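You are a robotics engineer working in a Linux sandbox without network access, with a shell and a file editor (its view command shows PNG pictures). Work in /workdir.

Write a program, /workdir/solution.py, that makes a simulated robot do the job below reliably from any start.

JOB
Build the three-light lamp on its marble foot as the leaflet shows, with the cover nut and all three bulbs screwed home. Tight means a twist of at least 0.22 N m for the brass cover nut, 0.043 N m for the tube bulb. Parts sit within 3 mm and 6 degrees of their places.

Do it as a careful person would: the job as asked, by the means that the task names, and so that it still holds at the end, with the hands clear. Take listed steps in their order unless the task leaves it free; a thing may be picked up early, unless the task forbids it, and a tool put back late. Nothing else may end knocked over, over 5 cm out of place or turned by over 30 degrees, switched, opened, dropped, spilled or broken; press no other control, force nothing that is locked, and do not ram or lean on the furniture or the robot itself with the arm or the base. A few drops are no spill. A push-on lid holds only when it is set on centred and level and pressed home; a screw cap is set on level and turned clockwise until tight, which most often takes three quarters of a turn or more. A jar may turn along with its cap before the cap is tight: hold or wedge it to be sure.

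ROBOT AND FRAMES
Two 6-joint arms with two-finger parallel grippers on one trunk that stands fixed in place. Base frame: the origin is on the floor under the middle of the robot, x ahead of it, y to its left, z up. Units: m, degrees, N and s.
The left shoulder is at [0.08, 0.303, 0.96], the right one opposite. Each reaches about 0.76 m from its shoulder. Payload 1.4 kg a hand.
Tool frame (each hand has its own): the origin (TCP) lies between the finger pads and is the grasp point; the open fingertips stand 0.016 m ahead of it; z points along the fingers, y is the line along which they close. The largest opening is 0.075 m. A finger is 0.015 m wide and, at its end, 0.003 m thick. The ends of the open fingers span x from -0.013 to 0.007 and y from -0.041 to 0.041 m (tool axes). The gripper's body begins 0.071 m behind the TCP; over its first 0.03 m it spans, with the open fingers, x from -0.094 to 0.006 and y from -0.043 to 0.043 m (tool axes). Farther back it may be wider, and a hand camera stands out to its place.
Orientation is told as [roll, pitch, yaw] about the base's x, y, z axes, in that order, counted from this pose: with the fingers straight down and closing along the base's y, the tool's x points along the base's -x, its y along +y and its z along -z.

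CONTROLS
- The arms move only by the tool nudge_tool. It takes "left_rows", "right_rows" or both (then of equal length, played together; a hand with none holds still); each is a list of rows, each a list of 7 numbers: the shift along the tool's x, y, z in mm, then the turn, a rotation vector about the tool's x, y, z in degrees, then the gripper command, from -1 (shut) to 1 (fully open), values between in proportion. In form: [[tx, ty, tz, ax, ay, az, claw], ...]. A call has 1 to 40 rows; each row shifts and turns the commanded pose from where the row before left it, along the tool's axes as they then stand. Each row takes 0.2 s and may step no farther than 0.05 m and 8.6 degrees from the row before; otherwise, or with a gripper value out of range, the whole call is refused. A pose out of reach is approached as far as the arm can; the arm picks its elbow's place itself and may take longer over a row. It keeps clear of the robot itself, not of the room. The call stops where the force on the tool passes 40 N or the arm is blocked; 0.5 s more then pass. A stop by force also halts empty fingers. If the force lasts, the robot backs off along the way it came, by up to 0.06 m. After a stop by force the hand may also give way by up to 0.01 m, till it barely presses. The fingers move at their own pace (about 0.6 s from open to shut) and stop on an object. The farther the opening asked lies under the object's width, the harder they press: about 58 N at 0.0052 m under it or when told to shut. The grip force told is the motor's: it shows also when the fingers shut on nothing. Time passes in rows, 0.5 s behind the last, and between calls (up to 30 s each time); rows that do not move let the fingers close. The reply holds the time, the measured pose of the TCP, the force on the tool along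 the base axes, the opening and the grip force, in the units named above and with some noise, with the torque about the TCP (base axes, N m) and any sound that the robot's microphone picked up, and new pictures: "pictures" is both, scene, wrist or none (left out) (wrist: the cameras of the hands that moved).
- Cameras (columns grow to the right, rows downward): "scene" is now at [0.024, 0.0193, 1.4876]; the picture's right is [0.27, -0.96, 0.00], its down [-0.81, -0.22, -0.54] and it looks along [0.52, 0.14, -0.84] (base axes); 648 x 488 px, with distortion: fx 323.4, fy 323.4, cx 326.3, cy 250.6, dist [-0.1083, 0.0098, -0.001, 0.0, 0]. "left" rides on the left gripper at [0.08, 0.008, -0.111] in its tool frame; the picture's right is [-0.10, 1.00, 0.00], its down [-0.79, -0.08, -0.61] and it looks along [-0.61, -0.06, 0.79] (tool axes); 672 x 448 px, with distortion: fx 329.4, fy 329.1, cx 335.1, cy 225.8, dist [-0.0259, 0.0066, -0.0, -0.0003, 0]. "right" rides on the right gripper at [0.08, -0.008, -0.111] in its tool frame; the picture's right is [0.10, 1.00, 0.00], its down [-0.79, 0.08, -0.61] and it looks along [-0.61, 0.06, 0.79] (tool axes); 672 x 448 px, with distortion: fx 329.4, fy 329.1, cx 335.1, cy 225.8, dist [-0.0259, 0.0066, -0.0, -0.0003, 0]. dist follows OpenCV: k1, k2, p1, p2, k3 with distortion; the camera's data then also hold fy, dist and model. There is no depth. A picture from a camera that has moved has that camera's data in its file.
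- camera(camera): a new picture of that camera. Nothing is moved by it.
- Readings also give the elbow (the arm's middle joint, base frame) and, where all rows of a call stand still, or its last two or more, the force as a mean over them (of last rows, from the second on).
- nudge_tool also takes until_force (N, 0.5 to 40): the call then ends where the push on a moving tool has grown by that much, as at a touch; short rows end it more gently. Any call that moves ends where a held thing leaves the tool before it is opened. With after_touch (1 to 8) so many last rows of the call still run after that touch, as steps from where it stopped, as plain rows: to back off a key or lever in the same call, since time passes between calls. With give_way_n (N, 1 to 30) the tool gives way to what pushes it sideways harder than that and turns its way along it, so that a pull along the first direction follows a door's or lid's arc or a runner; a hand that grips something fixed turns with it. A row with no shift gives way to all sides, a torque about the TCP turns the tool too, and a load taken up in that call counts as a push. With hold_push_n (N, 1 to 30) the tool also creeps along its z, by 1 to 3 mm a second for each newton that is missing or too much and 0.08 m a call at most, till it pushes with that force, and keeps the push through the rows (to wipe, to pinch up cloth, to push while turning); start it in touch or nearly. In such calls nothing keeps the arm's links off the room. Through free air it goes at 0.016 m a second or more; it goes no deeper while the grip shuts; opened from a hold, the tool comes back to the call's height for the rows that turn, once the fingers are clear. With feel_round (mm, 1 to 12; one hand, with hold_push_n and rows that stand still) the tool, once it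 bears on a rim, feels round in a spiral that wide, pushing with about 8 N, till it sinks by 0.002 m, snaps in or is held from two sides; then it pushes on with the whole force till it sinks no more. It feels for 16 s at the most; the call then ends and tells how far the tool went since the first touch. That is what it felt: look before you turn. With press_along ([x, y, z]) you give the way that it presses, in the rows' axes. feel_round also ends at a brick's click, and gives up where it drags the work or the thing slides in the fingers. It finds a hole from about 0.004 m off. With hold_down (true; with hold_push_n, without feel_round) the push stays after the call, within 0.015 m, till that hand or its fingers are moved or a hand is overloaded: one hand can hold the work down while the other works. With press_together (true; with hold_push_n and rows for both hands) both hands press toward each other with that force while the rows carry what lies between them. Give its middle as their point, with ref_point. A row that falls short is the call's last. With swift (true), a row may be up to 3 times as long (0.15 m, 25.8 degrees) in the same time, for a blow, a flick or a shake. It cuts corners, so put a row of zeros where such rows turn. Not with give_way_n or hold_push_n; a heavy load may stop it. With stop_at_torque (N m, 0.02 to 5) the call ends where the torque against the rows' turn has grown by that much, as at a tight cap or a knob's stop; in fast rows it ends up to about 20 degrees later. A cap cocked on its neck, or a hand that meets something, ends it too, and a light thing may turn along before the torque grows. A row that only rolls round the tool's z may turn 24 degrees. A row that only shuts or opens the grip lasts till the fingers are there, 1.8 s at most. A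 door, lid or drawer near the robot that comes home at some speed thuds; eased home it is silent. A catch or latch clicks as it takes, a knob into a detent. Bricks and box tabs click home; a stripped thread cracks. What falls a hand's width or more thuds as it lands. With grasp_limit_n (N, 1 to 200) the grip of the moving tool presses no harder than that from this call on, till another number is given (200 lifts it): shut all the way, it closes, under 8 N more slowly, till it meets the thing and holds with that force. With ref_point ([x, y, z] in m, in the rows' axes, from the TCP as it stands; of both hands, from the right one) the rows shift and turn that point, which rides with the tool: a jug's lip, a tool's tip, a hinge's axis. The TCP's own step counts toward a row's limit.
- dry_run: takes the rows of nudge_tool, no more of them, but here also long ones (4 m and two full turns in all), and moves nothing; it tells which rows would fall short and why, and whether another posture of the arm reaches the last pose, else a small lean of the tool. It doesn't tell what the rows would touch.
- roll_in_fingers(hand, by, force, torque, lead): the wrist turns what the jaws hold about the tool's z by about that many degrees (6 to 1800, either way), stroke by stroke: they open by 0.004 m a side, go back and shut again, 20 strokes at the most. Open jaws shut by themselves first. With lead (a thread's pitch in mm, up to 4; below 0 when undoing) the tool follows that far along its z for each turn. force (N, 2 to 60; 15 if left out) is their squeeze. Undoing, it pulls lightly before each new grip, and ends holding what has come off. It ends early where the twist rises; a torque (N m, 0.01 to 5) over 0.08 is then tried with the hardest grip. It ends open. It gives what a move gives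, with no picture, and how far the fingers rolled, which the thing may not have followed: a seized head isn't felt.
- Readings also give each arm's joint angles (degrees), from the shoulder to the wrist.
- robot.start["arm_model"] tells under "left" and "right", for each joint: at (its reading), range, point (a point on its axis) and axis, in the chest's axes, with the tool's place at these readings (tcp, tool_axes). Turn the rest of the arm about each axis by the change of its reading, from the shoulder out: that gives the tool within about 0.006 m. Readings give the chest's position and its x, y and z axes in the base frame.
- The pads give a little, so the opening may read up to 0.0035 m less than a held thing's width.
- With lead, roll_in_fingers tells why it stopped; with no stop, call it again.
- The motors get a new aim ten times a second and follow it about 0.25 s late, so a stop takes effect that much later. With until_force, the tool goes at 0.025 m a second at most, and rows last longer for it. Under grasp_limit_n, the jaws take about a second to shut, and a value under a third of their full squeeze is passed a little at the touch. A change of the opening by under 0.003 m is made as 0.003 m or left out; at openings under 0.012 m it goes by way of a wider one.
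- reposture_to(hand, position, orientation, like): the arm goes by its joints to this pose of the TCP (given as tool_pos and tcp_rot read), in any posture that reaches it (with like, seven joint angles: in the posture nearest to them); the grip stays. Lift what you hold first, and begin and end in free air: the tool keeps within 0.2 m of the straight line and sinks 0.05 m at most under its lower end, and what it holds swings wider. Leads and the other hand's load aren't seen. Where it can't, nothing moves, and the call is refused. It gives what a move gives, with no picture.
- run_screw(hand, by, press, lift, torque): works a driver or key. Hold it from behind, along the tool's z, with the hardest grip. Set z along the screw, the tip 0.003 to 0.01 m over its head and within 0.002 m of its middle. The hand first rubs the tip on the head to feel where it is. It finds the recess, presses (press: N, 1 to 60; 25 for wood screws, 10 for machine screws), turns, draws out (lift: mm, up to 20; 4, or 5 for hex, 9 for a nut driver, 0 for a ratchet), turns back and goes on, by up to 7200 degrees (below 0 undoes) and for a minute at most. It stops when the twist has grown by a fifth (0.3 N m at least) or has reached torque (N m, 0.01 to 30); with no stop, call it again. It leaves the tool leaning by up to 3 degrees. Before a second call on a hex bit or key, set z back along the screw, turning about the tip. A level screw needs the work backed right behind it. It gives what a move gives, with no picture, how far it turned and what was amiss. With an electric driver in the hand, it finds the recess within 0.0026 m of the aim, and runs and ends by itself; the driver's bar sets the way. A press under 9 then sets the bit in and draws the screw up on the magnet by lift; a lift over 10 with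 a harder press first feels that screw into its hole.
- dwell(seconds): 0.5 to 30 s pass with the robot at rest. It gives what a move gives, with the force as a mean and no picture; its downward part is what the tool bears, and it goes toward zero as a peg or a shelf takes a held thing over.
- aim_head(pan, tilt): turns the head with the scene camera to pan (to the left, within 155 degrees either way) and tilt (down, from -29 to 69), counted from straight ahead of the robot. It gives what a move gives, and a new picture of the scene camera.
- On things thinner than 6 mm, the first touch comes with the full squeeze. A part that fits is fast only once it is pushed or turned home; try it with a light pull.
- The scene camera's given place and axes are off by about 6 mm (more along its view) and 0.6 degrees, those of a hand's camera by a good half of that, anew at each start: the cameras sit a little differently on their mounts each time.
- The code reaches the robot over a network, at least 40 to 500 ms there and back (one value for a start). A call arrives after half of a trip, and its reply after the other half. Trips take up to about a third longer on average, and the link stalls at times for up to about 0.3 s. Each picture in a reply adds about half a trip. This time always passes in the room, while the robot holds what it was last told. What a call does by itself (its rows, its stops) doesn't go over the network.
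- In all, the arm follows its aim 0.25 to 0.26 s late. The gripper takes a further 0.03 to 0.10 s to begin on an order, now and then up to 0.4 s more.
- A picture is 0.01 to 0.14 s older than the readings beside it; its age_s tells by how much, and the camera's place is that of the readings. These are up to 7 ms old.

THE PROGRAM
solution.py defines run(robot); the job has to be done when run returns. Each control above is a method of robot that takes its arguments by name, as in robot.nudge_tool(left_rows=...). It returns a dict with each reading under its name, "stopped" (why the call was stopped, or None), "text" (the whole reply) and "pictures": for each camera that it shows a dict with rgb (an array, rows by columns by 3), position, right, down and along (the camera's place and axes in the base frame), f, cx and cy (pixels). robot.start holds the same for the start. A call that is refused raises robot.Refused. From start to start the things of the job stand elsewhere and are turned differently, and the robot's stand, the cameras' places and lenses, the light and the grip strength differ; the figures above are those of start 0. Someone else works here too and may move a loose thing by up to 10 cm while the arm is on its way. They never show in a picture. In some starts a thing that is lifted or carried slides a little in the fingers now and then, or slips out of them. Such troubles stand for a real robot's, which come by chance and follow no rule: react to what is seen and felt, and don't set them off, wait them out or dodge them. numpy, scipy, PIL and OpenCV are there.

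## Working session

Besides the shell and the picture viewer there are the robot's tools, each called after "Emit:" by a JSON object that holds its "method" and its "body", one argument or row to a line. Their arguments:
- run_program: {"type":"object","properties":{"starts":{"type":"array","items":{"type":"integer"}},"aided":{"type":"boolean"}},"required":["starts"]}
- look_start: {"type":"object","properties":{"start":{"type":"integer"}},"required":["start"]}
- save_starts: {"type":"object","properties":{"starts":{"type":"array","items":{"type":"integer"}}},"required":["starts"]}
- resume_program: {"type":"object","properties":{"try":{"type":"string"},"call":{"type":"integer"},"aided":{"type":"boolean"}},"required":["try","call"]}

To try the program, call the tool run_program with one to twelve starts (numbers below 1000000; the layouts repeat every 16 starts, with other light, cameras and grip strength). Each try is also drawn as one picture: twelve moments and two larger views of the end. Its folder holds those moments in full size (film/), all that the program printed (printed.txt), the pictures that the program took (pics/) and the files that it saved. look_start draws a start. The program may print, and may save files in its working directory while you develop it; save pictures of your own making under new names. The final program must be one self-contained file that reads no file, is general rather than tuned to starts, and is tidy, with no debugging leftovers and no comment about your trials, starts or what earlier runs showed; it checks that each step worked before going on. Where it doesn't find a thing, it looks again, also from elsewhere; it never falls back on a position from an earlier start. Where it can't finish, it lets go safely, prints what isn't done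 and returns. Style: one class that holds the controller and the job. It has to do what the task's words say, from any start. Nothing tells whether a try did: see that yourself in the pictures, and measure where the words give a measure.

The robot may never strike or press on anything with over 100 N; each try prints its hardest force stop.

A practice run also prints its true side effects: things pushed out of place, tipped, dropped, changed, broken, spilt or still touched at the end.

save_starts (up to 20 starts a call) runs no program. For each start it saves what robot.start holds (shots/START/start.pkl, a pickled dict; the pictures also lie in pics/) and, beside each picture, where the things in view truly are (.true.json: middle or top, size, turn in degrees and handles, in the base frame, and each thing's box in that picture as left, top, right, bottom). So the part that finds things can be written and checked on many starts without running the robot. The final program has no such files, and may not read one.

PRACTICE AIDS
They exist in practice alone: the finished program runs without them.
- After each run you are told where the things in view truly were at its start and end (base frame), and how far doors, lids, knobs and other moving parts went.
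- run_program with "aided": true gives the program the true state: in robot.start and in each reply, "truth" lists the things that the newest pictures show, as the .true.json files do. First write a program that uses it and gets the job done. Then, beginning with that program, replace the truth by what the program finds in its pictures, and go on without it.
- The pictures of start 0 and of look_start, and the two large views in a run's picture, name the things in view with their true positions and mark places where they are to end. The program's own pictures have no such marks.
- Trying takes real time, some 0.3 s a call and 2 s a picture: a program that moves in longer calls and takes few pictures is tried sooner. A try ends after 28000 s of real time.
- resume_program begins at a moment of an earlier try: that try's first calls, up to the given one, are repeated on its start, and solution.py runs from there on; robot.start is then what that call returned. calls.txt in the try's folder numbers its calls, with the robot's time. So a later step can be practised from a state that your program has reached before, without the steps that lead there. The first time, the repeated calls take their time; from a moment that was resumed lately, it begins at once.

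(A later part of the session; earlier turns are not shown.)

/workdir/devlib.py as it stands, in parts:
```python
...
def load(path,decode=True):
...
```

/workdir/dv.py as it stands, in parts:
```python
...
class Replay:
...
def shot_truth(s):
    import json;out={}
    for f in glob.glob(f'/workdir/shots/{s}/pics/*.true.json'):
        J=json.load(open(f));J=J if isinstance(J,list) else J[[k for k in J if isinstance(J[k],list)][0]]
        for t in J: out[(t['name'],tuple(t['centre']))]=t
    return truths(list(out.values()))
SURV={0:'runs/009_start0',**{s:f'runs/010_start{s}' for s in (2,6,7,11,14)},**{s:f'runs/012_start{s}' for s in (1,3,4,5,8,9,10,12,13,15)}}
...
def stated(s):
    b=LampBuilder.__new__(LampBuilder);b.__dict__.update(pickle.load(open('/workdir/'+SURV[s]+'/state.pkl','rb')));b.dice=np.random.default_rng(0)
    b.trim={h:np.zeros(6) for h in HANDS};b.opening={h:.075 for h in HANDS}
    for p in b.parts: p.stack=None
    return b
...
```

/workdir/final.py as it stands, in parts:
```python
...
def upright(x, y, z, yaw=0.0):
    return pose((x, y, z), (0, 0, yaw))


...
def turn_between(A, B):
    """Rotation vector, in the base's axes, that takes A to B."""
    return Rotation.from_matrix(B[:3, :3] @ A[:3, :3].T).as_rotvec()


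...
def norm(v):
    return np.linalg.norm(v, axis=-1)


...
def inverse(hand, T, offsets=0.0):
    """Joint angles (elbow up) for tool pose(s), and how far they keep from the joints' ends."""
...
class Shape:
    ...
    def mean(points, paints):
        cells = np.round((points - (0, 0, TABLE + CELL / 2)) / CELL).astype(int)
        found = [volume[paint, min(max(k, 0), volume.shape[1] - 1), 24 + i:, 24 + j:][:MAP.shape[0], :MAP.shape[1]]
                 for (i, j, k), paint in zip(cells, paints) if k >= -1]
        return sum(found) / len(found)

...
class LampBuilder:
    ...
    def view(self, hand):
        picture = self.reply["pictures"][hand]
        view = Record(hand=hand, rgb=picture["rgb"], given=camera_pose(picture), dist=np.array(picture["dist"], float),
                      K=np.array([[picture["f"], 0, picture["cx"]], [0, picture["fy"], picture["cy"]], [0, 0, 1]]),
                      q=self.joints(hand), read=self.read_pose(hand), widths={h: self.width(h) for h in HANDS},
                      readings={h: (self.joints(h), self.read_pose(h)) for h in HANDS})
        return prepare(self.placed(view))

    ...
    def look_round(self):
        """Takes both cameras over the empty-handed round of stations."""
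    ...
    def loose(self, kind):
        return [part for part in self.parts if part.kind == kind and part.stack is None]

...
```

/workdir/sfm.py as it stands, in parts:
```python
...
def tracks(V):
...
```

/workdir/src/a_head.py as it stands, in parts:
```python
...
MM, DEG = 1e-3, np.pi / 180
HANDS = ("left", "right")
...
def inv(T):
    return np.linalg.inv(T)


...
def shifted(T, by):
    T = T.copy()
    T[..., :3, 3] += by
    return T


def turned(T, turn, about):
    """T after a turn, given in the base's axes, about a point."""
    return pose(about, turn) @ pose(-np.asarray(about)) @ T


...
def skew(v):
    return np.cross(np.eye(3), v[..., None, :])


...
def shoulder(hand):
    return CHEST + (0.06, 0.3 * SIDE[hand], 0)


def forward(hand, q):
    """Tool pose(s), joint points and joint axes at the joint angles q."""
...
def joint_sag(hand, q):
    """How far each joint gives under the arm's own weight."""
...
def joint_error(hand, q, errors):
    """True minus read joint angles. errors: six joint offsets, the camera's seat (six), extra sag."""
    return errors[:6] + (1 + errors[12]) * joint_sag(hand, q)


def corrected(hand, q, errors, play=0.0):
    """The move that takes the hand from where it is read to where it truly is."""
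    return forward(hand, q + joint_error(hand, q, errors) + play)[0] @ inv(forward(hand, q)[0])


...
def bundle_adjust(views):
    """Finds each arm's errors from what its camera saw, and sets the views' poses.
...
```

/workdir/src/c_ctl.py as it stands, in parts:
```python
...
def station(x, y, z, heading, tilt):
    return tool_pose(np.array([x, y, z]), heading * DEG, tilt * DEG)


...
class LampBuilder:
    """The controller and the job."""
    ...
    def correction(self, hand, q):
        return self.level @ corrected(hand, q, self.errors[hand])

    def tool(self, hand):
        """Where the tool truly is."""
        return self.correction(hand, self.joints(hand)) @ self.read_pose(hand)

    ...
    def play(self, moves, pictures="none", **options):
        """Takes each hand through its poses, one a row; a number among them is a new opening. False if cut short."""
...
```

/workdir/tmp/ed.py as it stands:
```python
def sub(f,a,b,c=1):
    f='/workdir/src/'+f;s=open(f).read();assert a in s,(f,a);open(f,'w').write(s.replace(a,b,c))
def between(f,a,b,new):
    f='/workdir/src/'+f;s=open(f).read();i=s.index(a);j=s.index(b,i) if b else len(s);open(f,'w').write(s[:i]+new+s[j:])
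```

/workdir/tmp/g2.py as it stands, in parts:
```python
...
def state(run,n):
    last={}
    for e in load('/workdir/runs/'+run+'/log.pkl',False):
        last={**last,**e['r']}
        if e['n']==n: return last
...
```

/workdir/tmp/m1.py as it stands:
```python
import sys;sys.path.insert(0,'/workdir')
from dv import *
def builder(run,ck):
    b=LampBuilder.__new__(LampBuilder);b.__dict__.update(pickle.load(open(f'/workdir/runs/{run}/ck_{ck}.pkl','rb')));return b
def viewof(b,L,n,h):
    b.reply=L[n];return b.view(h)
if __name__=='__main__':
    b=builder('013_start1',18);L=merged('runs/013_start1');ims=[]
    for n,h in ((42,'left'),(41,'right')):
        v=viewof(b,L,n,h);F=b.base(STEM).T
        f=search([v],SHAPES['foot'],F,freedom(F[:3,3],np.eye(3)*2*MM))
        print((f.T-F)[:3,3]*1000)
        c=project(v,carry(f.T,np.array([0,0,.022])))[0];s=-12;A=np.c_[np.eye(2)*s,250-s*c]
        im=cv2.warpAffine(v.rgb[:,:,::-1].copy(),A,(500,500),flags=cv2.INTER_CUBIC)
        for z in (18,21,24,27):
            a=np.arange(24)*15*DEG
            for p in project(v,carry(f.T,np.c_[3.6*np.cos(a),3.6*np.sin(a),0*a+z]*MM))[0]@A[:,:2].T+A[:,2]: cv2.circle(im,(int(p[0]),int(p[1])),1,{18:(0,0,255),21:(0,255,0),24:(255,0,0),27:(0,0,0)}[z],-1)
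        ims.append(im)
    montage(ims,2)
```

```bash
cd /workdir; cat src/a_head.py
```

```text
"""Builds the three-light lamp on its marble foot with two soft arms and their cameras.

Lengths are in metres and angles in radians, unless a table or a name says mm or degrees.
Poses are 4 x 4 matrices in the base frame.
"""
from collections import Counter
from contextlib import suppress
from itertools import takewhile
from types import SimpleNamespace as Record

import cv2
import numpy as np
from scipy import linalg, ndimage, sparse
from scipy.spatial import cKDTree
from scipy.spatial.transform import Rotation

MM, DEG = 1e-3, np.pi / 180
HANDS = ("left", "right")
SIDE = {"left": 1.0, "right": -1.0}
OTHER = {"left": "right", "right": "left"}
UP = np.array([0.0, 0.0, 1.0])


# ---------------------------------------------------------------- poses

def pose(at=(0, 0, 0), turn=(0, 0, 0)):
    """Pose(s) from a position and a rotation vector."""
    at, turn = np.broadcast_arrays(np.asarray(at, float), np.asarray(turn, float))
    T = np.zeros(at.shape[:-1] + (4, 4))
    T[..., :3, :3] = Rotation.from_rotvec(turn.reshape(-1, 3).copy()).as_matrix().reshape(at.shape + (3,))
    T[..., :3, 3], T[..., 3, 3] = at, 1
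    return T


def upright(x, y, z, yaw=0.0):
    return pose((x, y, z), (0, 0, yaw))


def inv(T):
    return np.linalg.inv(T)


def carry(T, points):
    """The points of a frame as seen from outside it."""
    return points @ np.swapaxes(T[..., :3, :3], -1, -2) + (T[..., None, :3, 3] if T.ndim > 2 else T[:3, 3])


def shifted(T, by):
    T = T.copy()
    T[..., :3, 3] += by
    return T


def turned(T, turn, about):
    """T after a turn, given in the base's axes, about a point."""
    return pose(about, turn) @ pose(-np.asarray(about)) @ T


def turn_between(A, B):
    """Rotation vector, in the base's axes, that takes A to B."""
    return Rotation.from_matrix(B[:3, :3] @ A[:3, :3].T).as_rotvec()


def yaw_of(T):
    return np.arctan2(T[1, 0], T[0, 0])


def lean_of(T):
    return np.arccos(np.clip(T[2, 2], -1, 1))


def wrap(angle, period=2 * np.pi):
    return (angle + period / 2) % period - period / 2


def norm(v):
    return np.linalg.norm(v, axis=-1)


def unit(v):
    return v / np.maximum(norm(v), 1e-12)[..., None]


def skew(v):
    return np.cross(np.eye(3), v[..., None, :])


FINGERS_DOWN = pose(turn=(0, np.pi, 0))


def tool_pose(at, heading, tilt):
    """Tool pose(s) that close level and point `tilt` from straight down towards `heading`."""
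    return (pose(at, np.multiply.outer(heading, UP)) @ pose(turn=np.multiply.outer(tilt, (0, -1, 0)))
            @ FINGERS_DOWN)


# ---------------------------------------------------------------- the arms

JOINT_RANGE = np.array([[-148, 173], [-88, 118], [18, 175], [-88, 88], [2, 178], [-118, 118]]) * DEG
JOINT_SAG = np.array([0, 0.05, 0.03, 0.35, 0.6, 0.6]) * DEG      # per N m
JOINT_PLAY = np.array([0.12, 0.06, 0.05, 0.08, 0.08, 0.1]) * DEG
MOUNT_DOUBT = np.r_[np.array([1.5, 0.6, 0.6, 3, 2, 2]) * DEG, [3 * MM] * 3, [0.35 * DEG] * 3, 0.3]
CHEST = np.array([0, 0, 0.96])


def shoulder(hand):
    return CHEST + (0.06, 0.3 * SIDE[hand], 0)


def forward(hand, q):
    """Tool pose(s), joint points and joint axes at the joint angles q."""
    s = SIDE[hand]
    points = shoulder(hand) + np.array([[0, 0, 0], [0.02, 0, 0], [0.02, 0, 0.264], [-0.04, 0, 0.509],
                                        [-0.04, 0, 0.583], [-0.04, 0, 0.583]])
    axes = np.array([[0, 0, -s], [0, 1, 0], [0, 1, 0], [0, 1, 0], [-s, 0, 0], [0, 1, 0]], float)
    links = pose(points, axes * q[..., None]) @ pose(-points)
    for j in range(1, 6):
        links[..., j, :, :] = links[..., j - 1, :, :] @ links[..., j, :, :]
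    tool = links[..., 5, :, :] @ pose(shoulder(hand) + (0.004, -0.1663 * s, 0.583), (s * np.pi / 2, 0, 0))
    return tool, carry(links, points[:, None])[..., 0, :], (links[..., :3, :3] @ axes[..., None])[..., 0]


def inverse(hand, T, offsets=0.0):
    """Joint angles (elbow up) for tool pose(s), and how far they keep from the joints' ends."""
    s, x, z = SIDE[hand], T[..., :3, 0], T[..., :3, 2]
    wrist = T[..., :3, 3] - 0.1663 * z - 0.044 * x - shoulder(hand)
    out = unit(wrist * (1, 1, 0))
    pitch = np.arctan2((z * out).sum(-1), z[..., 2])
    pitch = np.where(pitch < -np.pi / 2, pitch + 2 * np.pi, pitch)
    r = norm(wrist[..., :2]) - 0.02 - 0.074 * np.sin(pitch)
    h = wrist[..., 2] - 0.074 * np.cos(pitch)
    upper, fore = 0.264, np.hypot(0.06, 0.245)
    cos = (r * r + h * h - upper ** 2 - fore ** 2) / (2 * upper * fore)
    bend = np.arccos(np.clip(cos, -1, 1))
    q2 = np.arctan2(r, h) - np.arctan2(fore * np.sin(bend), upper + fore * np.cos(bend))
    q3 = bend + np.arctan2(0.06, 0.245)
    x0 = out * np.cos(pitch)[..., None] - UP * np.sin(pitch)[..., None]
    q = np.stack([-s * np.arctan2(out[..., 1], out[..., 0]), q2, q3, pitch - q2 - q3,
                  np.arccos(np.clip(-s * (z * np.cross(UP, out)).sum(-1), -1, 1)),
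                  -s * np.arctan2((np.cross(x0, x) * z).sum(-1), (x0 * x).sum(-1))], -1)
    room = np.minimum(q - offsets - JOINT_RANGE[:, 0], JOINT_RANGE[:, 1] - q + offsets).min(-1)
    return q, room - np.maximum(np.abs(cos) - 1, 0)


def joint_sag(hand, q):
    """How far each joint gives under the arm's own weight."""
    T, P, A = forward(hand, q)
    centres = np.array([P[0], (P[1] + P[2]) / 2, (P[2] + P[3]) / 2, (P[3] + P[4]) / 2,
                        P[4] + 0.02 * T[:3, 2], P[4] + 0.08 * T[:3, 2] + 0.01 * T[:3, 0]])
    weights = np.array([0, 12.2, 8.3, 4.5, 3.4, 7.4])
    return JOINT_SAG * [np.cross(weights[j:] @ (centres[j:] - P[j]), -UP) @ A[j] for j in range(6)]


def joint_error(hand, q, errors):
    """True minus read joint angles. errors: six joint offsets, the camera's seat (six), extra sag."""
    return errors[:6] + (1 + errors[12]) * joint_sag(hand, q)


def corrected(hand, q, errors, play=0.0):
    """The move that takes the hand from where it is read to where it truly is."""
    return forward(hand, q + joint_error(hand, q, errors) + play)[0] @ inv(forward(hand, q)[0])


# ---------------------------------------------------------------- cameras

def camera_pose(picture):
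    u, _, vt = np.linalg.svd(np.array([picture["right"], picture["down"], picture["along"]], float).T)
    T = pose(picture["position"])
    T[:3, :3] = u @ vt
    return T


def seated(camera, tool, seat):
    """A camera's pose after the error of its seat, which is given in the tool's axes."""
    axes = tool[:3, :3]
    return shifted(turned(camera, axes @ seat[3:6], camera[:3, 3]), axes @ seat[:3])


def project(view, points):
    """Pixels and depths of points."""
    local = (points - view.T[:3, 3]) @ view.T[:3, :3]
    xy = local[..., :2] / np.maximum(local[..., 2:], 1e-3)
    x, y, r2 = xy[..., 0], xy[..., 1], np.minimum((xy ** 2).sum(-1), 4.0)
    k1, k2, p1, p2, k3 = view.dist
    gain = 1 + r2 * (k1 + r2 * (k2 + r2 * k3))
    bent = np.stack([x * gain + 2 * p1 * x * y + p2 * (r2 + 2 * x * x),
                     y * gain + 2 * p2 * x * y + p1 * (r2 + 2 * y * y)], -1)
    return bent * view.K.diagonal()[:2] + view.K[:2, 2], local[..., 2]


def unproject(view, pixels):
    """Ideal image coordinates (x / z, y / z) of pixels."""
    return cv2.undistortPointsIter(np.float64(pixels).reshape(-1, 1, 2), view.K, view.dist, None, None,
                                   (3, 20, 1e-8)).reshape(-1, 2)


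def pixel_rates(T, focal, points):
    """How the pixels of points change as the points move: 2 x 3 for each."""
    axes = np.swapaxes(T[..., :3, :3], -1, -2)
    local = (axes @ (points - T[..., :3, 3])[..., None])[..., 0]
    depth = np.maximum(local[:, 2:], 0.02)
    return (axes[..., :2, :] - (local[:, :2] / depth)[..., None] * axes[..., 2:, :]) * (focal / depth)[..., None]


def feature_tracks(views):
    """Features that several views share: view index, point index and ideal image coordinates."""
    sift = cv2.SIFT_create(1500, contrastThreshold=0.015, enable_precise_upscale=True)
    spots, marks = [], []
    for view in views:
        grey = (255 * (cv2.cvtColor(view.rgb, cv2.COLOR_RGB2GRAY) / 255) ** 0.7).astype(np.uint8)
        keys, mark = sift.detectAndCompute(grey, cv2.erode(view.open, np.ones((25, 25), np.uint8)))
        spots.append(unproject(view, [key.pt for key in keys]))
        marks.append(np.sqrt(mark / mark.sum(1, keepdims=True)))
    first = np.cumsum([0] + [len(s) for s in spots])
    links = []
    for a in range(len(views)):
        for b in range(a):
            alike = marks[a] @ marks[b].T
            best = np.argpartition(-alike, 1, axis=1)[:, :2]
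            gap = 1 - np.take_along_axis(alike, best, 1)
            i = np.flatnonzero((gap[:, 0] < 0.6 * gap[:, 1]) & (alike.argmax(0)[best[:, 0]] == np.arange(len(best))))
            if len(i) >= 16:
                fits = cv2.findEssentialMat(spots[a][i], spots[b][best[i, 0]], np.eye(3),
                                            cv2.USAC_ACCURATE, 0.999, 0.0025)[1]
                if fits is not None and fits.sum() >= 14:
                    i = i[fits.ravel() > 0]
                    links.append(np.c_[first[a] + i, first[b] + best[i, 0]])
    links = np.vstack(links)
    graph = sparse.coo_matrix((np.ones(len(links)), links.T), shape=(first[-1],) * 2)
    track = sparse.csgraph.connected_components(graph, directed=False)[1]
    owner = np.repeat(np.arange(len(views)), np.diff(first))
    count = np.bincount(track)
    good = ((count >= 3) & (np.bincount(np.unique(np.c_[track, owner], axis=0)[:, 0]) == count))[track]
    return owner[good], np.unique(track[good], return_inverse=True)[1], np.vstack(spots)[good]


def bundle_adjust(views):
    """Finds each arm's errors from what its camera saw, and sets the views' poses.

    Returns the errors by hand, their doubt, and the points in the room that were found on the way."""
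    owner, point, seen = feature_tracks(views)
    count, size = point.max() + 1, len(MOUNT_DOUBT)
    doubt = np.concatenate([MOUNT_DOUBT] * 2 + [JOINT_PLAY] * len(views))
    values = np.zeros(len(doubt))

    def cameras():
        rates = np.zeros((len(views), 6, len(values)))
        for i, view in enumerate(views):
            own = slice(2 * size + 6 * i, 2 * size + 6 * i + 6)
            k = HANDS.index(view.hand) * size
            errors = values[k:k + size]
            move = corrected(view.hand, view.q, errors, values[own])
            view.tool = move @ view.read
            view.T = seated(move @ view.given, view.tool, errors[6:12])
            _, P, A = forward(view.hand, view.q + errors[:6])
            joints = np.c_[np.cross(A, view.T[:3, 3] - P), A].T
            rates[i, :, own] = rates[i, :, k:k + 6] = joints
            rates[i, :, k + 6:k + 12] = np.kron(np.eye(2), view.tool[:3, :3])
            rates[i, :, k + 12] = joints @ joint_sag(view.hand, view.q)
        return np.array([v.T for v in views])[owner], rates.reshape(-1, len(values))

    def summed(index, terms, length):
        total = np.zeros((length,) + terms.shape[1:])
        np.add.at(total, index, terms)
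        return total

    T, _ = cameras()
    rays = unit((T[:, :3, :3] @ np.c_[seen, np.ones(len(seen))][..., None])[..., 0])
    guess = np.zeros((count, 3))
    guess[point] = T[:, :3, 3] + 0.5 * rays
    across = np.eye(3) - rays[:, :, None] * rays[:, None, :]
    X = np.linalg.solve(summed(point, across, count) + 1e-4 * np.eye(3),
                        summed(point, across @ T[:, :3, 3:], count) + 1e-4 * guess[..., None])[..., 0]
    behind = point[((X[point] - T[:, :3, 3]) * rays).sum(1) < 0.08]
    X[behind] = guess[behind]
    rows, columns = np.broadcast_arrays(6 * owner[:, None, None] + np.arange(6)[:, None],
                                        3 * point[:, None, None] + np.arange(3))
    for step in range(24):
        T, rates = cameras()
        arm = X[point] - T[:, :3, 3]
        local = (arm[:, None] @ T[:, :3, :3])[:, 0]
        miss = 330 * (local[:, :2] / np.maximum(local[:, 2:], 0.02) - seen)
        root = np.sqrt((local[:, 2] > 0.03) / (1 + (norm(miss) / max(0.6, 40 * 0.7 ** step)) ** 2)) / 0.4
        by_point = pixel_rates(T, 330, X[point]) * root[:, None, None]
        by_view = np.concatenate([-by_point, by_point @ skew(arm)], 2)
        Jp, Jv, r = by_point.transpose(0, 2, 1), by_view.transpose(0, 2, 1), (miss * root[:, None])[..., None]
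        spread = np.linalg.inv(summed(point, Jp @ by_point, count) + 3 * np.eye(3))
        V = sparse.bsr_matrix((spread, np.arange(count), np.arange(count + 1))).tocsr()
        W = sparse.csr_matrix(((Jv @ by_point).ravel(), (rows.ravel(), columns.ravel())),
                              shape=(6 * len(views), 3 * count))
        S = (sparse.block_diag(list(summed(owner, Jv @ by_view, len(views)))) - W @ V @ W.T).toarray()
        pull = summed(point, Jp @ r, count).ravel()
        slope = summed(owner, Jv @ r, len(views)).ravel() - W @ (V @ pull)
        H = rates.T @ S @ rates + np.diag(doubt ** -2.0)
        change = -np.linalg.solve(H, rates.T @ slope + values / doubt ** 2)
        values += change
        X -= (V @ (pull + W.T @ (rates @ change))).reshape(-1, 3)
    cameras()
    sure = (np.bincount(point, norm(miss) > 1) == 0) & (np.trace(spread, axis1=1, axis2=2) < (4 * MM) ** 2)
    left = np.sqrt(np.linalg.inv(H).diagonal())
    return ({hand: values[k * size:(k + 1) * size] for k, hand in enumerate(HANDS)},
            {hand: left[k * size:(k + 1) * size] for k, hand in enumerate(HANDS)}, X[sure])
```

```bash
cd /workdir; sed -n 40,70p dv.py; cat tmp/d1.py; ls runs/029_start3 | tail -12; ls shots; ls runs/029_start3/pics | head -4
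```

```text
        if k=='arm': T=T@pose((.035,0,0))
        if k=='hub': T=T@upright(0,0,0,30*DEG)
        out.append((k,T,t))
    return out
exec(compile(''.join(open(f).read() for f in sorted(glob.glob('/workdir/src/[c-y]*.py'))),'cls','exec'))
class Replay:
    class Refused(Exception): pass
    def __init__(s,run): s.L=load('/workdir/'+run+'/log.pkl');s.start=s.L[0]['r'];s._n=0
    def __getattr__(s,name):
        def g(**kw):
            s._n+=1;return s.L[s._n]['r']
        return g
def shot_truth(s):
    import json;out={}
    for f in glob.glob(f'/workdir/shots/{s}/pics/*.true.json'):
        J=json.load(open(f));J=J if isinstance(J,list) else J[[k for k in J if isinstance(J[k],list)][0]]
        for t in J: out[(t['name'],tuple(t['centre']))]=t
    return truths(list(out.values()))
SURV={0:'runs/009_start0',**{s:f'runs/010_start{s}' for s in (2,6,7,11,14)},**{s:f'runs/012_start{s}' for s in (1,3,4,5,8,9,10,12,13,15)}}
def surveyed(s,run=None):
    import os
    run=run or SURV[s];b=LampBuilder(Replay(run));V=b.look_round();f=f'/workdir/{run}/ba.pkl'
    if not os.path.exists(f):
        t=time.time();E,D,X=bundle_adjust(V);pickle.dump((E,D,X,[(v.T,v.tool) for v in V]),open(f,'wb'));sc=np.r_[[1/DEG]*6,[1000]*3,[1/DEG]*3,1]
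        print(s,len(X),round(time.time()-t,1))
        for h in HANDS: print(' ',h[0],E[h]*sc,'\n   ',D[h]*sc)
    E,D,X,P=pickle.load(open(f,'rb'));b=LampBuilder(Replay(run));b.errors=E;V=b.look_round()
    for v,(T,tool) in zip(V,P): v.T=T
    return b,V,X
def stated(s):
    b=LampBuilder.__new__(LampBuilder);b.__dict__.update(pickle.load(open('/workdir/'+SURV[s]+'/state.pkl','rb')));b.dice=np.random.default_rng(0)
import sys;sys.path.insert(0,'/workdir')
from dv import *
def topview(b,sc=3):
    im=np.zeros(MAP.shape[:2]+(3,),np.uint8);im[b.region]=(90,40,40);im[b.free]=(70,110,70)
    c=np.round((b.clutter[:,:2]-MAP[0,0])/CELL).astype(int)
    for (i,j),z in sorted(zip(map(tuple,c),b.clutter[:,2]),key=lambda a:a[1]): im[i,j]=(0,int((z-TABLE)*800),200)
    im=cv2.resize(im,None,fx=sc,fy=sc,interpolation=0)
    col=dict(foot=(230,230,230),column=(0,0,220),hub=(0,160,220),arm=(20,20,20),nut=(0,220,220),cup=(0,110,170),sleeve=(200,255,255),shade=(220,80,0),bulb=(255,200,255),block=(120,160,200))
    for p in sorted(b.parts,key=lambda p:p.kind!='block'):
        cv2.fillConvexPoly(im,cv2.convexHull(np.int32(((carry(p.T,SHAPES[p.kind].corners)[:,:2]-MAP[0,0])/CELL+.5)*sc)[:,::-1]),col[p.kind])
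    return im[::-1,::-1]
if __name__=='__main__':
  ims=[];cr=[]
  for s in map(int,sys.argv[1:]):
    b,V,X=surveyed(s);t=time.time();b.map_table(V)
    print(s,'t',round(time.time()-t,1),b.missing(),'level',turn_between(np.eye(4),b.level)/DEG,len(b.clutter),' '.join(f"{p.kind[:3]}{p.share:.2f}/{z:.1f}" for p in b.parts if abs(z:=(p.T[2,3]-grounded(p.kind,p.T)[2,3])*1000)>2.5 or p.share<.58))
    b.robot=None;b.reply={k:v for k,v in b.reply.items() if k!='pictures'};pickle.dump(b.__dict__,open(SURV[s]+'/state.pkl','wb'))
    ims.append(tag(topview(b),s))
    for g in b.parts:
        if g.kind in('bulb','block'): v=best_views(V,SHAPES[g.kind],g.T,1,b.shapes(g))[0];cr.append(draw(v,[(SHAPES[g.kind],g.T)],225,f'{s} {g.share:.2f}',b.shapes(g)))
ck_68.pkl
ck_76.pkl
ck_90.pkl
ck_97.pkl
dev.txt
film
film.png
fits
log.pkl
pics
printed.txt
solution.py
0
1
10
11
12
13
14
15
16
2
22
27
3
38
4
5
6
7
8
9
000_left.json
000_left.png
000_right.json
000_right.png
```

```bash
cd /workdir; cat > tmp/n3.py <<'E'
import sys;sys.path.insert(0,'/workdir/tmp')
from m1 import *
from scipy.optimize import linear_sum_assignment as lsa
for s in range(16):
    b=stated(s) or None
    if b is None:
        b=LampBuilder.__new__(LampBuilder);b.__dict__.update(pickle.load(open('/workdir/'+SURV[s]+'/state.pkl','rb')))
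    tr=[(k,T) for k,T,t in shot_truth(s) if k in('foot','column','nut','cup','sleeve','shade','hub')]
    A,B=[],[]
    for k,T in tr:
        p=min(b.loose(k),key=lambda p:norm(p.T[:2,3]-T[:2,3]))
        if norm(p.T[:2,3]-T[:2,3])<.05: A.append(T[0,3]+1j*T[1,3]);B.append(p.T[0,3]+1j*p.T[1,3])
    A,B=np.array(A),np.array(B);M=np.c_[A-.06,np.ones(len(A))];c=np.linalg.lstsq(M,B-.06,rcond=None)[0];r=abs(M@c-B+.06)
    print(s,len(A),'yaw %.2f scale %.4f shift %.1f %.1f res %.1f'%(np.angle(c[0])/DEG,abs(c[0]),c[1].real*1e3,c[1].imag*1e3,r.max()*1e3),'J1',b.errors['left'][0]/DEG,b.errors['right'][0]/DEG,'level',turn_between(np.eye(4),b.level)/DEG,b.level[:3,3]*1e3,b.reply['chest axes'][0],b.reply['chest position'])
E
python tmp/n3.py | sed 's/\([0-9]\.[0-9][0-9]\)[0-9]*/\1/g'
```

```text
0 13 yaw -0.22 scale 0.99 shift -12.3 3.6 res 1.4 J1 0.42 -0.46 level [ 0.05 -0.7   0.  ] [ 9.05  0.7  -5.12] [1.0, 0.0, 0.0] [0.0, 0.00, 0.96]
1 13 yaw -0.22 scale 1.00 shift 6.0 0.7 res 1.0 J1 0.03 -0.12 level [ 0.08 -0.51  0.  ] [6.53 1.06 0.37] [1.0, 0.0, 0.0] [-0.0, -0.00, 0.96]
2 13 yaw -1.42 scale 1.00 shift -2.7 2.4 res 1.2 J1 1.84 -1.57 level [-0.04 -0.75  0.  ] [ 9.61 -0.46 -1.15] [1.0, 0.0, 0.0] [-0.00, -0.00, 0.96]
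3 13 yaw 2.20 scale 1.00 shift -14.4 0.8 res 1.4 J1 -2.26 1.93 level [-0.15 -0.43  0.  ] [ 5.57 -1.92 -2.91] [1.0, 0.0, 0.0] [-0.00, -0.00, 0.96]
4 13 yaw 0.61 scale 0.99 shift -4.9 0.3 res 1.3 J1 -1.66 0.49 level [ 0.3  -0.67  0.  ] [ 8.75  3.83 -6.08] [1.0, 0.0, 0.0] [-0.00, 0.00, 0.95]
5 13 yaw 1.03 scale 1.00 shift -7.1 -1.1 res 1.3 J1 -1.31 1.65 level [ 0.3  -0.86  0.  ] [11.08  3.9  -1.71] [1.0, 0.0, 0.0] [-0.00, 0.00, 0.96]
6 13 yaw 1.52 scale 0.99 shift 3.8 0.4 res 1.7 J1 -1.34 0.90 level [-0.07 -0.94  0.  ] [12.1  -0.84 -3.17] [1.0, 0.0, 0.0] [0.00, -0.00, 0.96]
7 13 yaw -1.40 scale 0.99 shift 0.4 -0.5 res 1.1 J1 1.23 -1.07 level [ 0.27 -0.84  0.  ] [10.86  3.49 -3.23] [1.0, 0.0, 0.0] [-0.0, -0.0, 0.95]
8 13 yaw -2.34 scale 1.00 shift 1.7 3.0 res 2.1 J1 2.96 -2.47 level [-0.13 -0.64  0.  ] [ 8.2  -1.73 -1.42] [1.0, 0.0, 0.0] [0.00, 0.00, 0.95]
9 13 yaw -1.81 scale 0.99 shift -6.0 -3.3 res 2.9 J1 0.73 -1.95 level [ 0.19 -0.5   0.  ] [ 6.5   2.46 -2.21] [1.0, 0.0, 0.0] [-0.00, -0.00, 0.96]
10 13 yaw -1.39 scale 0.99 shift 0.5 0.9 res 2.8 J1 1.70 -1.17 level [-0.05 -0.45  0.  ] [ 5.79 -0.59 -3.68] [1.0, 0.0, 0.0] [0.0, 0.00, 0.96]
11 13 yaw -0.72 scale 0.99 shift 2.0 -5.1 res 0.9 J1 -0.42 -0.78 level [ 0.08 -0.96  0.  ] [12.42  0.99 -5.45] [1.0, 0.0, 0.0] [-0.0, -0.0, 0.95]
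12 13 yaw -1.51 scale 0.99 shift -14.7 -0.6 res 1.4 J1 1.59 -1.27 level [ 0.06 -0.53  0.  ] [ 6.91  0.72 -5.31] [1.0, 0.0, 0.0] [-0.0, 0.00, 0.96]
13 13 yaw -0.71 scale 1.00 shift 2.4 3.1 res 1.4 J1 1.03 -0.80 level [ 0.05 -0.6   0.  ] [ 7.75  0.63 -0.07] [1.0, 0.0, 0.0] [0.0, -0.0, 0.96]
14 13 yaw -0.69 scale 0.99 shift -2.6 2.4 res 1.3 J1 1.28 -1.57 level [-0.18 -0.73  0.  ] [ 9.51 -2.38 -4.87] [1.0, 0.0, 0.0] [-0.0, 0.0, 0.95]
15 13 yaw -0.82 scale 1.00 shift -12.2 1.6 res 1.1 J1 1.06 -1.04 level [-0.09 -0.74  0.  ] [ 9.5  -1.18 -2.79] [1.0, 0.0, 0.0] [-0.00, -0.00, 0.95]
```

```bash
cd /workdir; cat > tmp/n4.py <<'E'
import sys;sys.path.insert(0,'/workdir/tmp')
from m1 import *
for s in range(16):
    b=LampBuilder.__new__(LampBuilder);b.__dict__.update(pickle.load(open('/workdir/'+SURV[s]+'/state.pkl','rb')))
    tr=[(k,T) for k,T,t in shot_truth(s) if k in('foot','column','nut','cup','sleeve','shade','hub')]
    A,B=[],[]
    for k,T in tr:
        p=min(b.loose(k),key=lambda p:norm(p.T[:2,3]-T[:2,3]))
        if norm(p.T[:2,3]-T[:2,3])<.05: A.append(T[0,3]+1j*T[1,3]);B.append(p.T[0,3]+1j*p.T[1,3])
    A,B=np.array(A),np.array(B);M=np.c_[B,np.ones(len(A))];c=np.linalg.lstsq(M,A,rcond=None)[0];c[0]/=abs(c[0]);c[1]=(A-c[0]*B).mean()
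    G=upright(c[1].real,c[1].imag,0,np.angle(c[0]))
    out=[]
    for h in HANDS:
        d=[]
        for st in SURVEY[h]:
            T=station(*st);q=inverse(h,T)[0];d.append((G@b.correction(h,q)@T-T)[:3,3])
        out+= [np.mean(d,0)*1e3,np.std(d,0)*1e3]
    np.set_printoptions(precision=1)
    print(s,*out,b.errors['left'][:6]/DEG,b.errors['right'][:6]/DEG)
E
python tmp/n4.py
```

```text
Traceback (most recent call last):
  File "/workdir/tmp/n4.py", line 8, in <module>
    p=min(b.loose(k),key=lambda p:norm(p.T[:2,3]-T[:2,3]))
          ~~~~~~~^^^
  File "cls", line 241, in loose
AttributeError: 'types.SimpleNamespace' object has no attribute 'stack'
```

```bash
cd /workdir; sed -n 70,80p dv.py; sed -i 's/    b=LampBuilder.__new__.*/    b=stated(s)/' tmp/n4.py; python tmp/n4.py
```

```text
    b=LampBuilder.__new__(LampBuilder);b.__dict__.update(pickle.load(open('/workdir/'+SURV[s]+'/state.pkl','rb')));b.dice=np.random.default_rng(0)
    b.trim={h:np.zeros(6) for h in HANDS};b.opening={h:.075 for h in HANDS}
    for p in b.parts: p.stack=None
    return b
LampBuilder.say=lambda s,*a:print(*a)
0 [ 1.  -1.  -2.3] [1.8 5.  1.6] [ 2.2 -0.3 -4.2] [2.2 4.5 1.7] [ 0.4 -0.2 -0.2  2.1  1.5  0.8] [-0.5 -0.1  0.1  1.9 -2.1  0. ]
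1 [-1.7 -0.2  3.9] [1.1 4.9 1.6] [-0.1 -0.   0.6] [1.2 3.6 1.5] [ 0.  -0.3 -0.1 -2.3 -0.3 -0.8] [-0.1  0.4 -0.2 -1.8 -0.1 -0.7]
2 [-1.1 -0.2  2.1] [1.7 4.4 1.6] [ 1.7 -3.1 -2.1] [1.1 2.9 1.4] [ 1.8  0.2 -0.4 -1.7  1.3 -1.9] [-1.6  0.4  0.2  1.1 -0.8 -2.1]
3 [ 4.4 -1.2 -5. ] [ 2.4 12.4  3.8] [ 1.7  1.  -1.7] [1.7 0.9 0.9] [-2.3 -0.   0.1  5.3 -0.2 -0.8] [ 1.9 -0.4  0.4 -0.7 -1.6 -2.3]
4 [ 1.  -2.6 -3.1] [2.3 4.3 2.1] [-0.4  1.6 -4.6] [1.2 0.7 0.9] [-1.7 -0.4  0.4  1.4 -3.3 -3.1] [ 0.5 -0.4  0.  -0.1 -0.8  1.4]
5 [ 1.1 -1.7 -0.9] [1.6 4.7 2. ] [ 1.5 -1.8 -0.3] [1.3 2.1 1.1] [-1.3  0.4  0.1  1.8 -1.3 -2.1] [ 1.7  0.4 -0.4 -0.7  1.2 -2.4]
6 [ 0.9  0.9 -2.1] [1.1 1.2 0.8] [-1.6  5.3  0. ] [2.5 6.4 2.8] [-1.3  0.2 -0.   0.2  0.3  1.9] [ 0.9  0.4 -0.1 -3.6 -1.   4.3]
7 [-2.3 -1.   2.9] [1.3 5.  1.8] [ 0.9 -0.1 -4.7] [0.9 1.7 0.8] [ 1.2 -0.2 -0.2 -2.2 -0.9 -0.4] [-1.1  0.2  0.3  0.4  0.8  1.7]
8 [-3.8 -1.   4.5] [2.3 8.6 2.8] [ 0.4 -2.9 -2.5] [1.2 3.6 1.6] [ 3.  -0.2 -0.7 -3.3  1.5 -2.8] [-2.5  0.   0.5  1.  -1.  -1.5]
9 [-0.7 -1.2  1.1] [3.2 2.9 1.7] [ 1.3  1.1 -5.9] [1.6 7.3 2.6] [ 0.7 -0.  -0.2 -1.1 -3.4  3.4] [-2.  -0.6  1.   2.4 -0.  -0.6]
10 [-2.   1.4 -1.6] [1.5 4.5 1.6] [ 0.5  0.8 -3.2] [1.1 2.3 0.8] [ 1.7 -0.  -0.3 -2.   1.4  0.7] [-1.2 -0.6  0.4  0.5 -0.2  0.9]
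11 [-0.8 -1.  -0.3] [4.  4.3 2.5] [ 1.1  3.4 -4.2] [1.2 1.  0.4] [-0.4  0.  -0.2 -1.8 -4.4  2.5] [-0.8 -0.1  0.3 -0.3 -0.1 -3.1]
12 [ 1.3 -0.7 -3. ] [1.6 2.5 0.8] [ 3.1 -0.8 -6. ] [1.7 9.1 3.7] [ 1.6 -0.1 -0.3  1.1  0.1  3. ] [-1.3 -0.1  0.1  4.5  0.2 -0. ]
13 [-2.8 -0.8  2.9] [2.6 4.4 1.7] [-1.8 -1.6 -0.1] [1.4 0.8 0.6] [ 1.   0.3 -0.5 -1.7  2.2  2.7] [-0.8  0.   0.2 -0.7 -0.5  2.4]
14 [-1.2 -0.2 -1.4] [1.6 1.8 1.3] [ 1.   0.8 -1.6] [2.5 2.5 1.7] [ 1.3  0.1 -0.6 -0.4  2.1  2.4] [-1.6  0.2 -0.3  1.  -3.4 -3.7]
15 [ 0.9 -0.2 -0.6] [1.  2.3 1. ] [ 1.9 -2.2 -3.9] [1.4 6.  2.5] [ 1.1  0.2 -0.5  1.3  1.1  0.8] [-1.   0.2  0.4  2.5 -1.  -2. ]
```

```bash
cd /workdir; cp -r src src_029; cat > tmp/e1.py <<'E'
import sys;sys.path.insert(0,'/workdir/tmp')
from ed import *
sub('a_head.py','''MOUNT_DOUBT = np.r_[np.array([1.5, 0.6, 0.6, 3, 2, 2]) * DEG, [3 * MM] * 3, [0.35 * DEG] * 3, 0.3]''',
'''# the likely errors of an arm: six joint offsets, the camera's seat (six), extra sag, the shoulder's seat (six)
MOUNT_DOUBT = np.r_[np.array([0.5, 0.6, 0.6, 3, 2, 2]) * DEG, [3 * MM] * 3, [0.35 * DEG] * 3, 0.3, [12 * MM] * 3, [0.4 * DEG] * 3]''')
between('a_head.py','def joint_error(','# ------------------------------------------------------------'+'---- cameras','''def corrected(hand, q, errors, play=0.0):
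    """The move that takes the hand from where it is read to where it truly is."""
    true = forward(hand, q + errors[:6] + (1 + errors[12]) * joint_sag(hand, q) + play)[0]
    return shifted(turned(true, errors[16:], shoulder(hand)), errors[13:16]) @ inv(forward(hand, q)[0])


''')
sub('a_head.py','''np.c_[np.cross(A, view.T[:3, 3] - P), A].T''','''np.c_[np.cross(A, view.T[:3, 3] - errors[13:16] - P), A].T''')
sub('a_head.py','''            rates[i, :, k + 12] = joints @ joint_sag(view.hand, view.q)
''','''            rates[i, :, k + 12] = joints @ joint_sag(view.hand, view.q)
            rates[i, :, k + 13:k + size] = np.eye(6)
            rates[i, :3, k + 16:k + size] = skew(shoulder(view.hand) - view.T[:3, 3])
''')
sub('a_head.py','''        H = rates.T @ S @ rates + np.diag(doubt ** -2.0)
        change = -np.linalg.solve(H, rates.T @ slope + values / doubt ** 2)
''','''        drift, by_value = tool_drift(rates.reshape(len(views), 6, -1))
        H = rates.T @ S @ rates + np.diag(doubt ** -2.0) + by_value.T @ by_value
        change = -np.linalg.solve(H, rates.T @ slope + values / doubt ** 2 + by_value.T @ drift)
''')
sub('a_head.py','''    def summed(index''','''    def tool_drift(rates):
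        """How far each tool lies from its readings on average, which is little, and how that changes."""
        shares = np.array([[view.hand == hand for view in views] for hand in HANDS]) * 2 / len(views) / (2.5 * MM)
        rates = rates[:, :3] + skew(np.array([view.T[:3, 3] - view.tool[:3, 3] for view in views])) @ rates[:, 3:]
        return (shares @ [(view.tool - view.read)[:3, 3] for view in views]).ravel(), np.tensordot(shares, rates, 1).reshape(6, -1)

    def summed(index''')
sub('a_head.py','''    sure = (np.bincount''','''    globals()['BA'] = Record(data=np.log1p((norm(miss) / .6) ** 2).sum() * (.6 / .4) ** 2, n=len(miss), prior=((values / doubt) ** 2)[:2 * size].sum(), play=((values / doubt) ** 2)[2 * size:].reshape(-1, 6), drift=drift)  #D
    sure = (np.bincount''')
E
python tmp/e1.py; cat > tmp/n5.py <<'E'
import sys,os;sys.path.insert(0,'/workdir')
import dv
from dv import *
LampBuilder.in_motor_terms=lambda s,h,T:T
ft=feature_tracks
for s in map(int,sys.argv[1:]):
    b=LampBuilder(Replay(SURV[s]));V=b.look_round();f=f'/workdir/{SURV[s]}/tracks.pkl'
    if not os.path.exists(f): pickle.dump(ft(V),open(f,'wb'))
    dv.feature_tracks=lambda v:pickle.load(open(f,'rb'))
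    base=MOUNT_DOUBT.copy();sc=np.r_[[1/DEG]*6,[1000]*3,[1/DEG]*3,1,[1000]*3,[1/DEG]*3]
    for name,j1,sh,ti in (('shift',.5,12,.001),('both',.5,12,.4)):
        D=base.copy();D[0]=j1*DEG;D[13:16]=sh*MM;D[16:]=ti*DEG;dv.MOUNT_DOUBT=D
        E,Dd,X=bundle_adjust(V);B=dv.BA
        print(s,name,'data %.0f n %d prior %.1f play %.1f'%(B.data,B.n,B.prior,B.play.sum()),B.play.sum(0).round(0),B.drift*2.5)
        for h in HANDS: print('   ',(E[h]*sc).round(1))
    dv.MOUNT_DOUBT=base
E
time python tmp/n5.py 3 7 8
```

```text
Traceback (most recent call last):
  File "/workdir/tmp/n5.py", line 7, in <module>
    b=LampBuilder(Replay(SURV[s]));V=b.look_round();f=f'/workdir/{SURV[s]}/tracks.pkl'
                                     ~~~~~~~~~~~~^^
  File "cls", line 233, in look_round
  File "cls", line 134, in play
AttributeError: 'LampBuilder' object has no attribute 'heard'. Did you mean: 'held'?

real	0m0.692s
user	0m0.810s
sys	0m0.048s
```

```bash
cd /workdir; echo "LampBuilder.heard=LampBuilder.mark=LampBuilder.show=lambda s,*a:None" >> dv.py; time python tmp/n5.py 3 7 8
```

```text
3 shift data 1814 n 926 prior 15.1 play 16.6 [5. 1. 2. 2. 4. 3.] [ 0.    0.3  -0.47 -0.75 -0.15  0.21]
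    [-0.2  0.2  0.3  4.8 -0.2 -0.7  0.2  0.1 -1.2 -0.2 -0.   0.   0.1 18.9  0.2  5.  -0.  -0.   0. ]
    [ 0.1 -0.3  0.1 -0.5 -1.6 -2.2  3.1 -4.7 -4.1  0.3 -0.2  0.1 -0.  -1.5 -3.5  0.8  0.   0.   0. ]
3 both data 1813 n 926 prior 15.3 play 16.7 [5. 1. 1. 2. 4. 3.] [-0.23  0.39 -0.48 -0.53 -0.23  0.22]
    [-0.1  0.2  0.3  4.9 -0.2 -0.7 -0.   0.  -1.2 -0.2 -0.   0.   0.2 18.7  0.2  4.9 -0.  -0.1  0.1]
    [ 0.1 -0.3  0.1 -0.5 -1.6 -2.2  3.1 -4.7 -4.1  0.3 -0.2  0.1 -0.  -1.2 -3.7  1.   0.1  0.   0.1]
7 shift data 2327 n 1365 prior 9.7 play 19.2 [8. 1. 1. 3. 2. 3.] [ 0.03  0.77  2.68  0.19 -0.93 -2.94]
    [ 0.3  0.1  0.2 -2.9 -0.9 -0.3  4.4 -0.6 -2.7 -0.2 -0.   0.   0.  -8.7  3.8  5.4 -0.   0.  -0. ]
    [ 0.2  0.3 -0.1  0.6  0.8  1.7 -0.7  2.5 -3.5  0.2  0.1 -0.   0.1  3.5 -0.2  0.7 -0.  -0.   0. ]
7 both data 2327 n 1365 prior 10.4 play 19.0 [8. 1. 1. 3. 2. 3.] [ 0.14  0.78  1.63  0.08 -0.94 -1.89]
    [ 0.2  0.1  0.2 -3.  -0.9 -0.3  4.6 -0.6 -2.8 -0.2 -0.   0.   0.  -8.6  3.9  4.5 -0.2  0.  -0.1]
    [ 0.1  0.3 -0.1  0.6  0.8  1.7 -0.7  2.5 -3.5  0.2  0.1 -0.   0.1  3.5 -0.2  1.6 -0.2 -0.1  0.1]
8 shift data 1659 n 1177 prior 15.9 play 27.8 [10.  2.  2.  6.  6.  2.] [-1.53  0.38  4.74  1.8  -0.29 -4.85]
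    [  0.6  -0.1  -0.2  -3.8   1.5  -2.9   0.1  -1.6  -5.    0.3  -0.1   0.1   0.1 -15.1  -2.2   3.9  -0.   -0.   -0. ]
    [-0.3 -0.1  0.2  1.5 -1.  -1.5 -1.7  4.  -0.2  0.   0.  -0.2  0.1  8.7  0.1 -1.5  0.   0.  -0. ]
8 both data 1657 n 1177 prior 17.3 play 27.4 [10.  2.  2.  6.  6.  3.] [-1.03  0.47  2.92  1.31 -0.42 -3.06]
    [  0.5  -0.1  -0.1  -3.9   1.5  -2.9  -0.1  -1.7  -4.9   0.2  -0.    0.1   0.1 -14.5  -1.6   2.6  -0.5  -0.   -0.3]
    [-0.2 -0.1  0.2  1.5 -1.  -1.5 -1.7  4.1 -0.2  0.   0.  -0.2  0.1  8.2  0.4  0.7 -0.3  0.  -0.1]
real	0m19.821s
user	0m34.304s
sys	0m0.684s
```

```bash
cd /workdir; python - <<'E'
import sys;sys.path.insert(0,'/workdir/tmp')
from ed import *
sub('a_head.py','return (shares @ [(view.tool - view.read)[:3, 3] for view in views]).ravel(), np.tensordot(shares, rates, 1).reshape(6, -1)','return (shares @ [(view.tool - view.read)[:3, 3] * WW for view in views]).ravel(), np.tensordot(shares, rates * WW[:, None], 1).reshape(6, -1)')
s=open('/workdir/tmp/n5.py').read()
i=s.index("    for name");s=s[:i]+'''    out=[]
    for name,j1,sh,ti,ww in (('old',1.5,(.001,.001,.001),.001,(0,0,0)),('x',.5,(12,.001,.001),.001,(1,0,0)),('xy',.5,(12,5,.001),.001,(1,1,0)),('xyz',.5,(12,5,5),.001,(1,1,0)),('all',.5,(12,5,5),.5,(1,1,0))):
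        D=base.copy();D[0]=j1*DEG;D[13:16]=np.array(sh)*MM;D[16:]=ti*DEG;dv.MOUNT_DOUBT=D;dv.WW=np.array(ww,float)
        E,Dd,X=bundle_adjust(V);B=dv.BA
        out.append('%s %.0f+%.0f+%.0f=%.0f'%(name,B.data,B.prior,B.play.sum(),B.data+B.prior+B.play.sum()+(B.drift**2).sum()))
    print(s,*out,((E['left']-E['right'])*sc)[13:].round(1),(np.hypot(Dd['left'],Dd['right'])*sc)[13:].round(1))
    dv.MOUNT_DOUBT=base
'''
open('/workdir/tmp/n5.py','w').write(s)
E
export OMP_NUM_THREADS=1 OPENBLAS_NUM_THREADS=1; (python tmp/n5.py 0 1 2 3 4 5 > tmp/o1.txt &  python tmp/n5.py 6 7 8 9 10 11 > tmp/o2.txt; wait); cat tmp/o1.txt tmp/o2.txt
```

```text
0 old 3523+7+22=3552 x 3523+8+22=3553 xy 3522+9+22=3553 xyz 3523+9+22=3553 all 3526+9+20=3555 [-1.7  0.1  2.2  0.1  0.3  0. ] [3.4 2.8 5.9 0.5 0.5 0.5]
1 old 2266+7+19=2292 x 2266+8+19=2293 xy 2266+8+19=2293 xyz 2266+8+19=2293 all 2269+7+17=2293 [-0.8  0.8  1.3 -0.   0.3  0. ] [3.3 2.8 5.9 0.5 0.5 0.5]
2 old 2895+15+25=2935 x 2895+14+26=2935 xy 2895+13+25=2933 xyz 2894+13+25=2933 all 2894+13+24=2932 [-13.5  -2.4   2.3   0.   -0.   -0.1] [3.3 2.8 5.8 0.5 0.5 0.5]
3 old 1846+17+18=1880 x 1845+16+17=1879 xy 1842+15+17=1875 xyz 1842+15+17=1874 all 1813+15+17=1845 [20.1  3.6  2.1 -0.1 -0.2  0. ] [3.3 2.9 5.9 0.5 0.5 0.5]
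4 old 2823+15+39=2877 x 2823+17+39=2879 xy 2805+14+32=2852 xyz 2806+14+32=2852 all 2785+16+21=2822 [7.  7.6 1.1 0.2 1.1 0.3] [3.3 2.8 5.9 0.5 0.5 0.5]
5 old 2304+10+18=2331 x 2309+9+18=2336 xy 2302+9+17=2328 xyz 2302+9+17=2328 all 2300+9+15=2325 [12.4 -2.3  1.4 -0.1  0.3 -0.1] [3.3 2.9 5.9 0.5 0.5 0.5]
6 old 2789+22+28=2839 x 2789+22+28=2839 xy 2793+25+24=2841 xyz 2793+25+24=2841 all 2796+23+21=2841 [12.9  4.4 -0.1  0.5  0.   0.1] [3.4 3.  5.9 0.5 0.5 0.5]
7 old 2312+9+23=2344 x 2332+9+23=2364 xy 2328+10+21=2358 xyz 2328+10+19=2357 all 2327+10+19=2356 [-12.4   3.9   3.5   0.    0.1  -0.2] [3.3 2.8 5.8 0.5 0.5 0.5]
8 old 1659+21+29=1708 x 1659+18+29=1708 xy 1658+18+28=1705 xyz 1659+17+28=1704 all 1657+16+27=1701 [-22.2  -1.9   3.9  -0.2  -0.1  -0.2] [3.2 2.8 5.8 0.5 0.5 0.5]
9 old 2970+19+33=3022 x 2970+21+32=3024 xy 2982+21+27=3030 xyz 2968+21+26=3015 all 2970+20+27=3017 [-17.1   6.6   3.2   0.1   0.    0.4] [3.3 2.8 5.9 0.5 0.5 0.5]
10 old 2898+18+27=2943 x 2898+17+28=2943 xy 2898+17+28=2943 xyz 2896+17+27=2940 all 2898+17+27=2941 [-13.   -0.3   5.5   0.1  -0.1  -0.2] [3.3 2.9 5.9 0.5 0.5 0.5]
11 old 2121+24+38=2183 x 2121+27+38=2186 xy 2120+27+22=2169 xyz 2119+26+21=2167 all 2110+28+13=2151 [-6.7  7.7  4.6  0.6  0.3  0.3] [3.3 2.8 5.9 0.5 0.5 0.5]
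```

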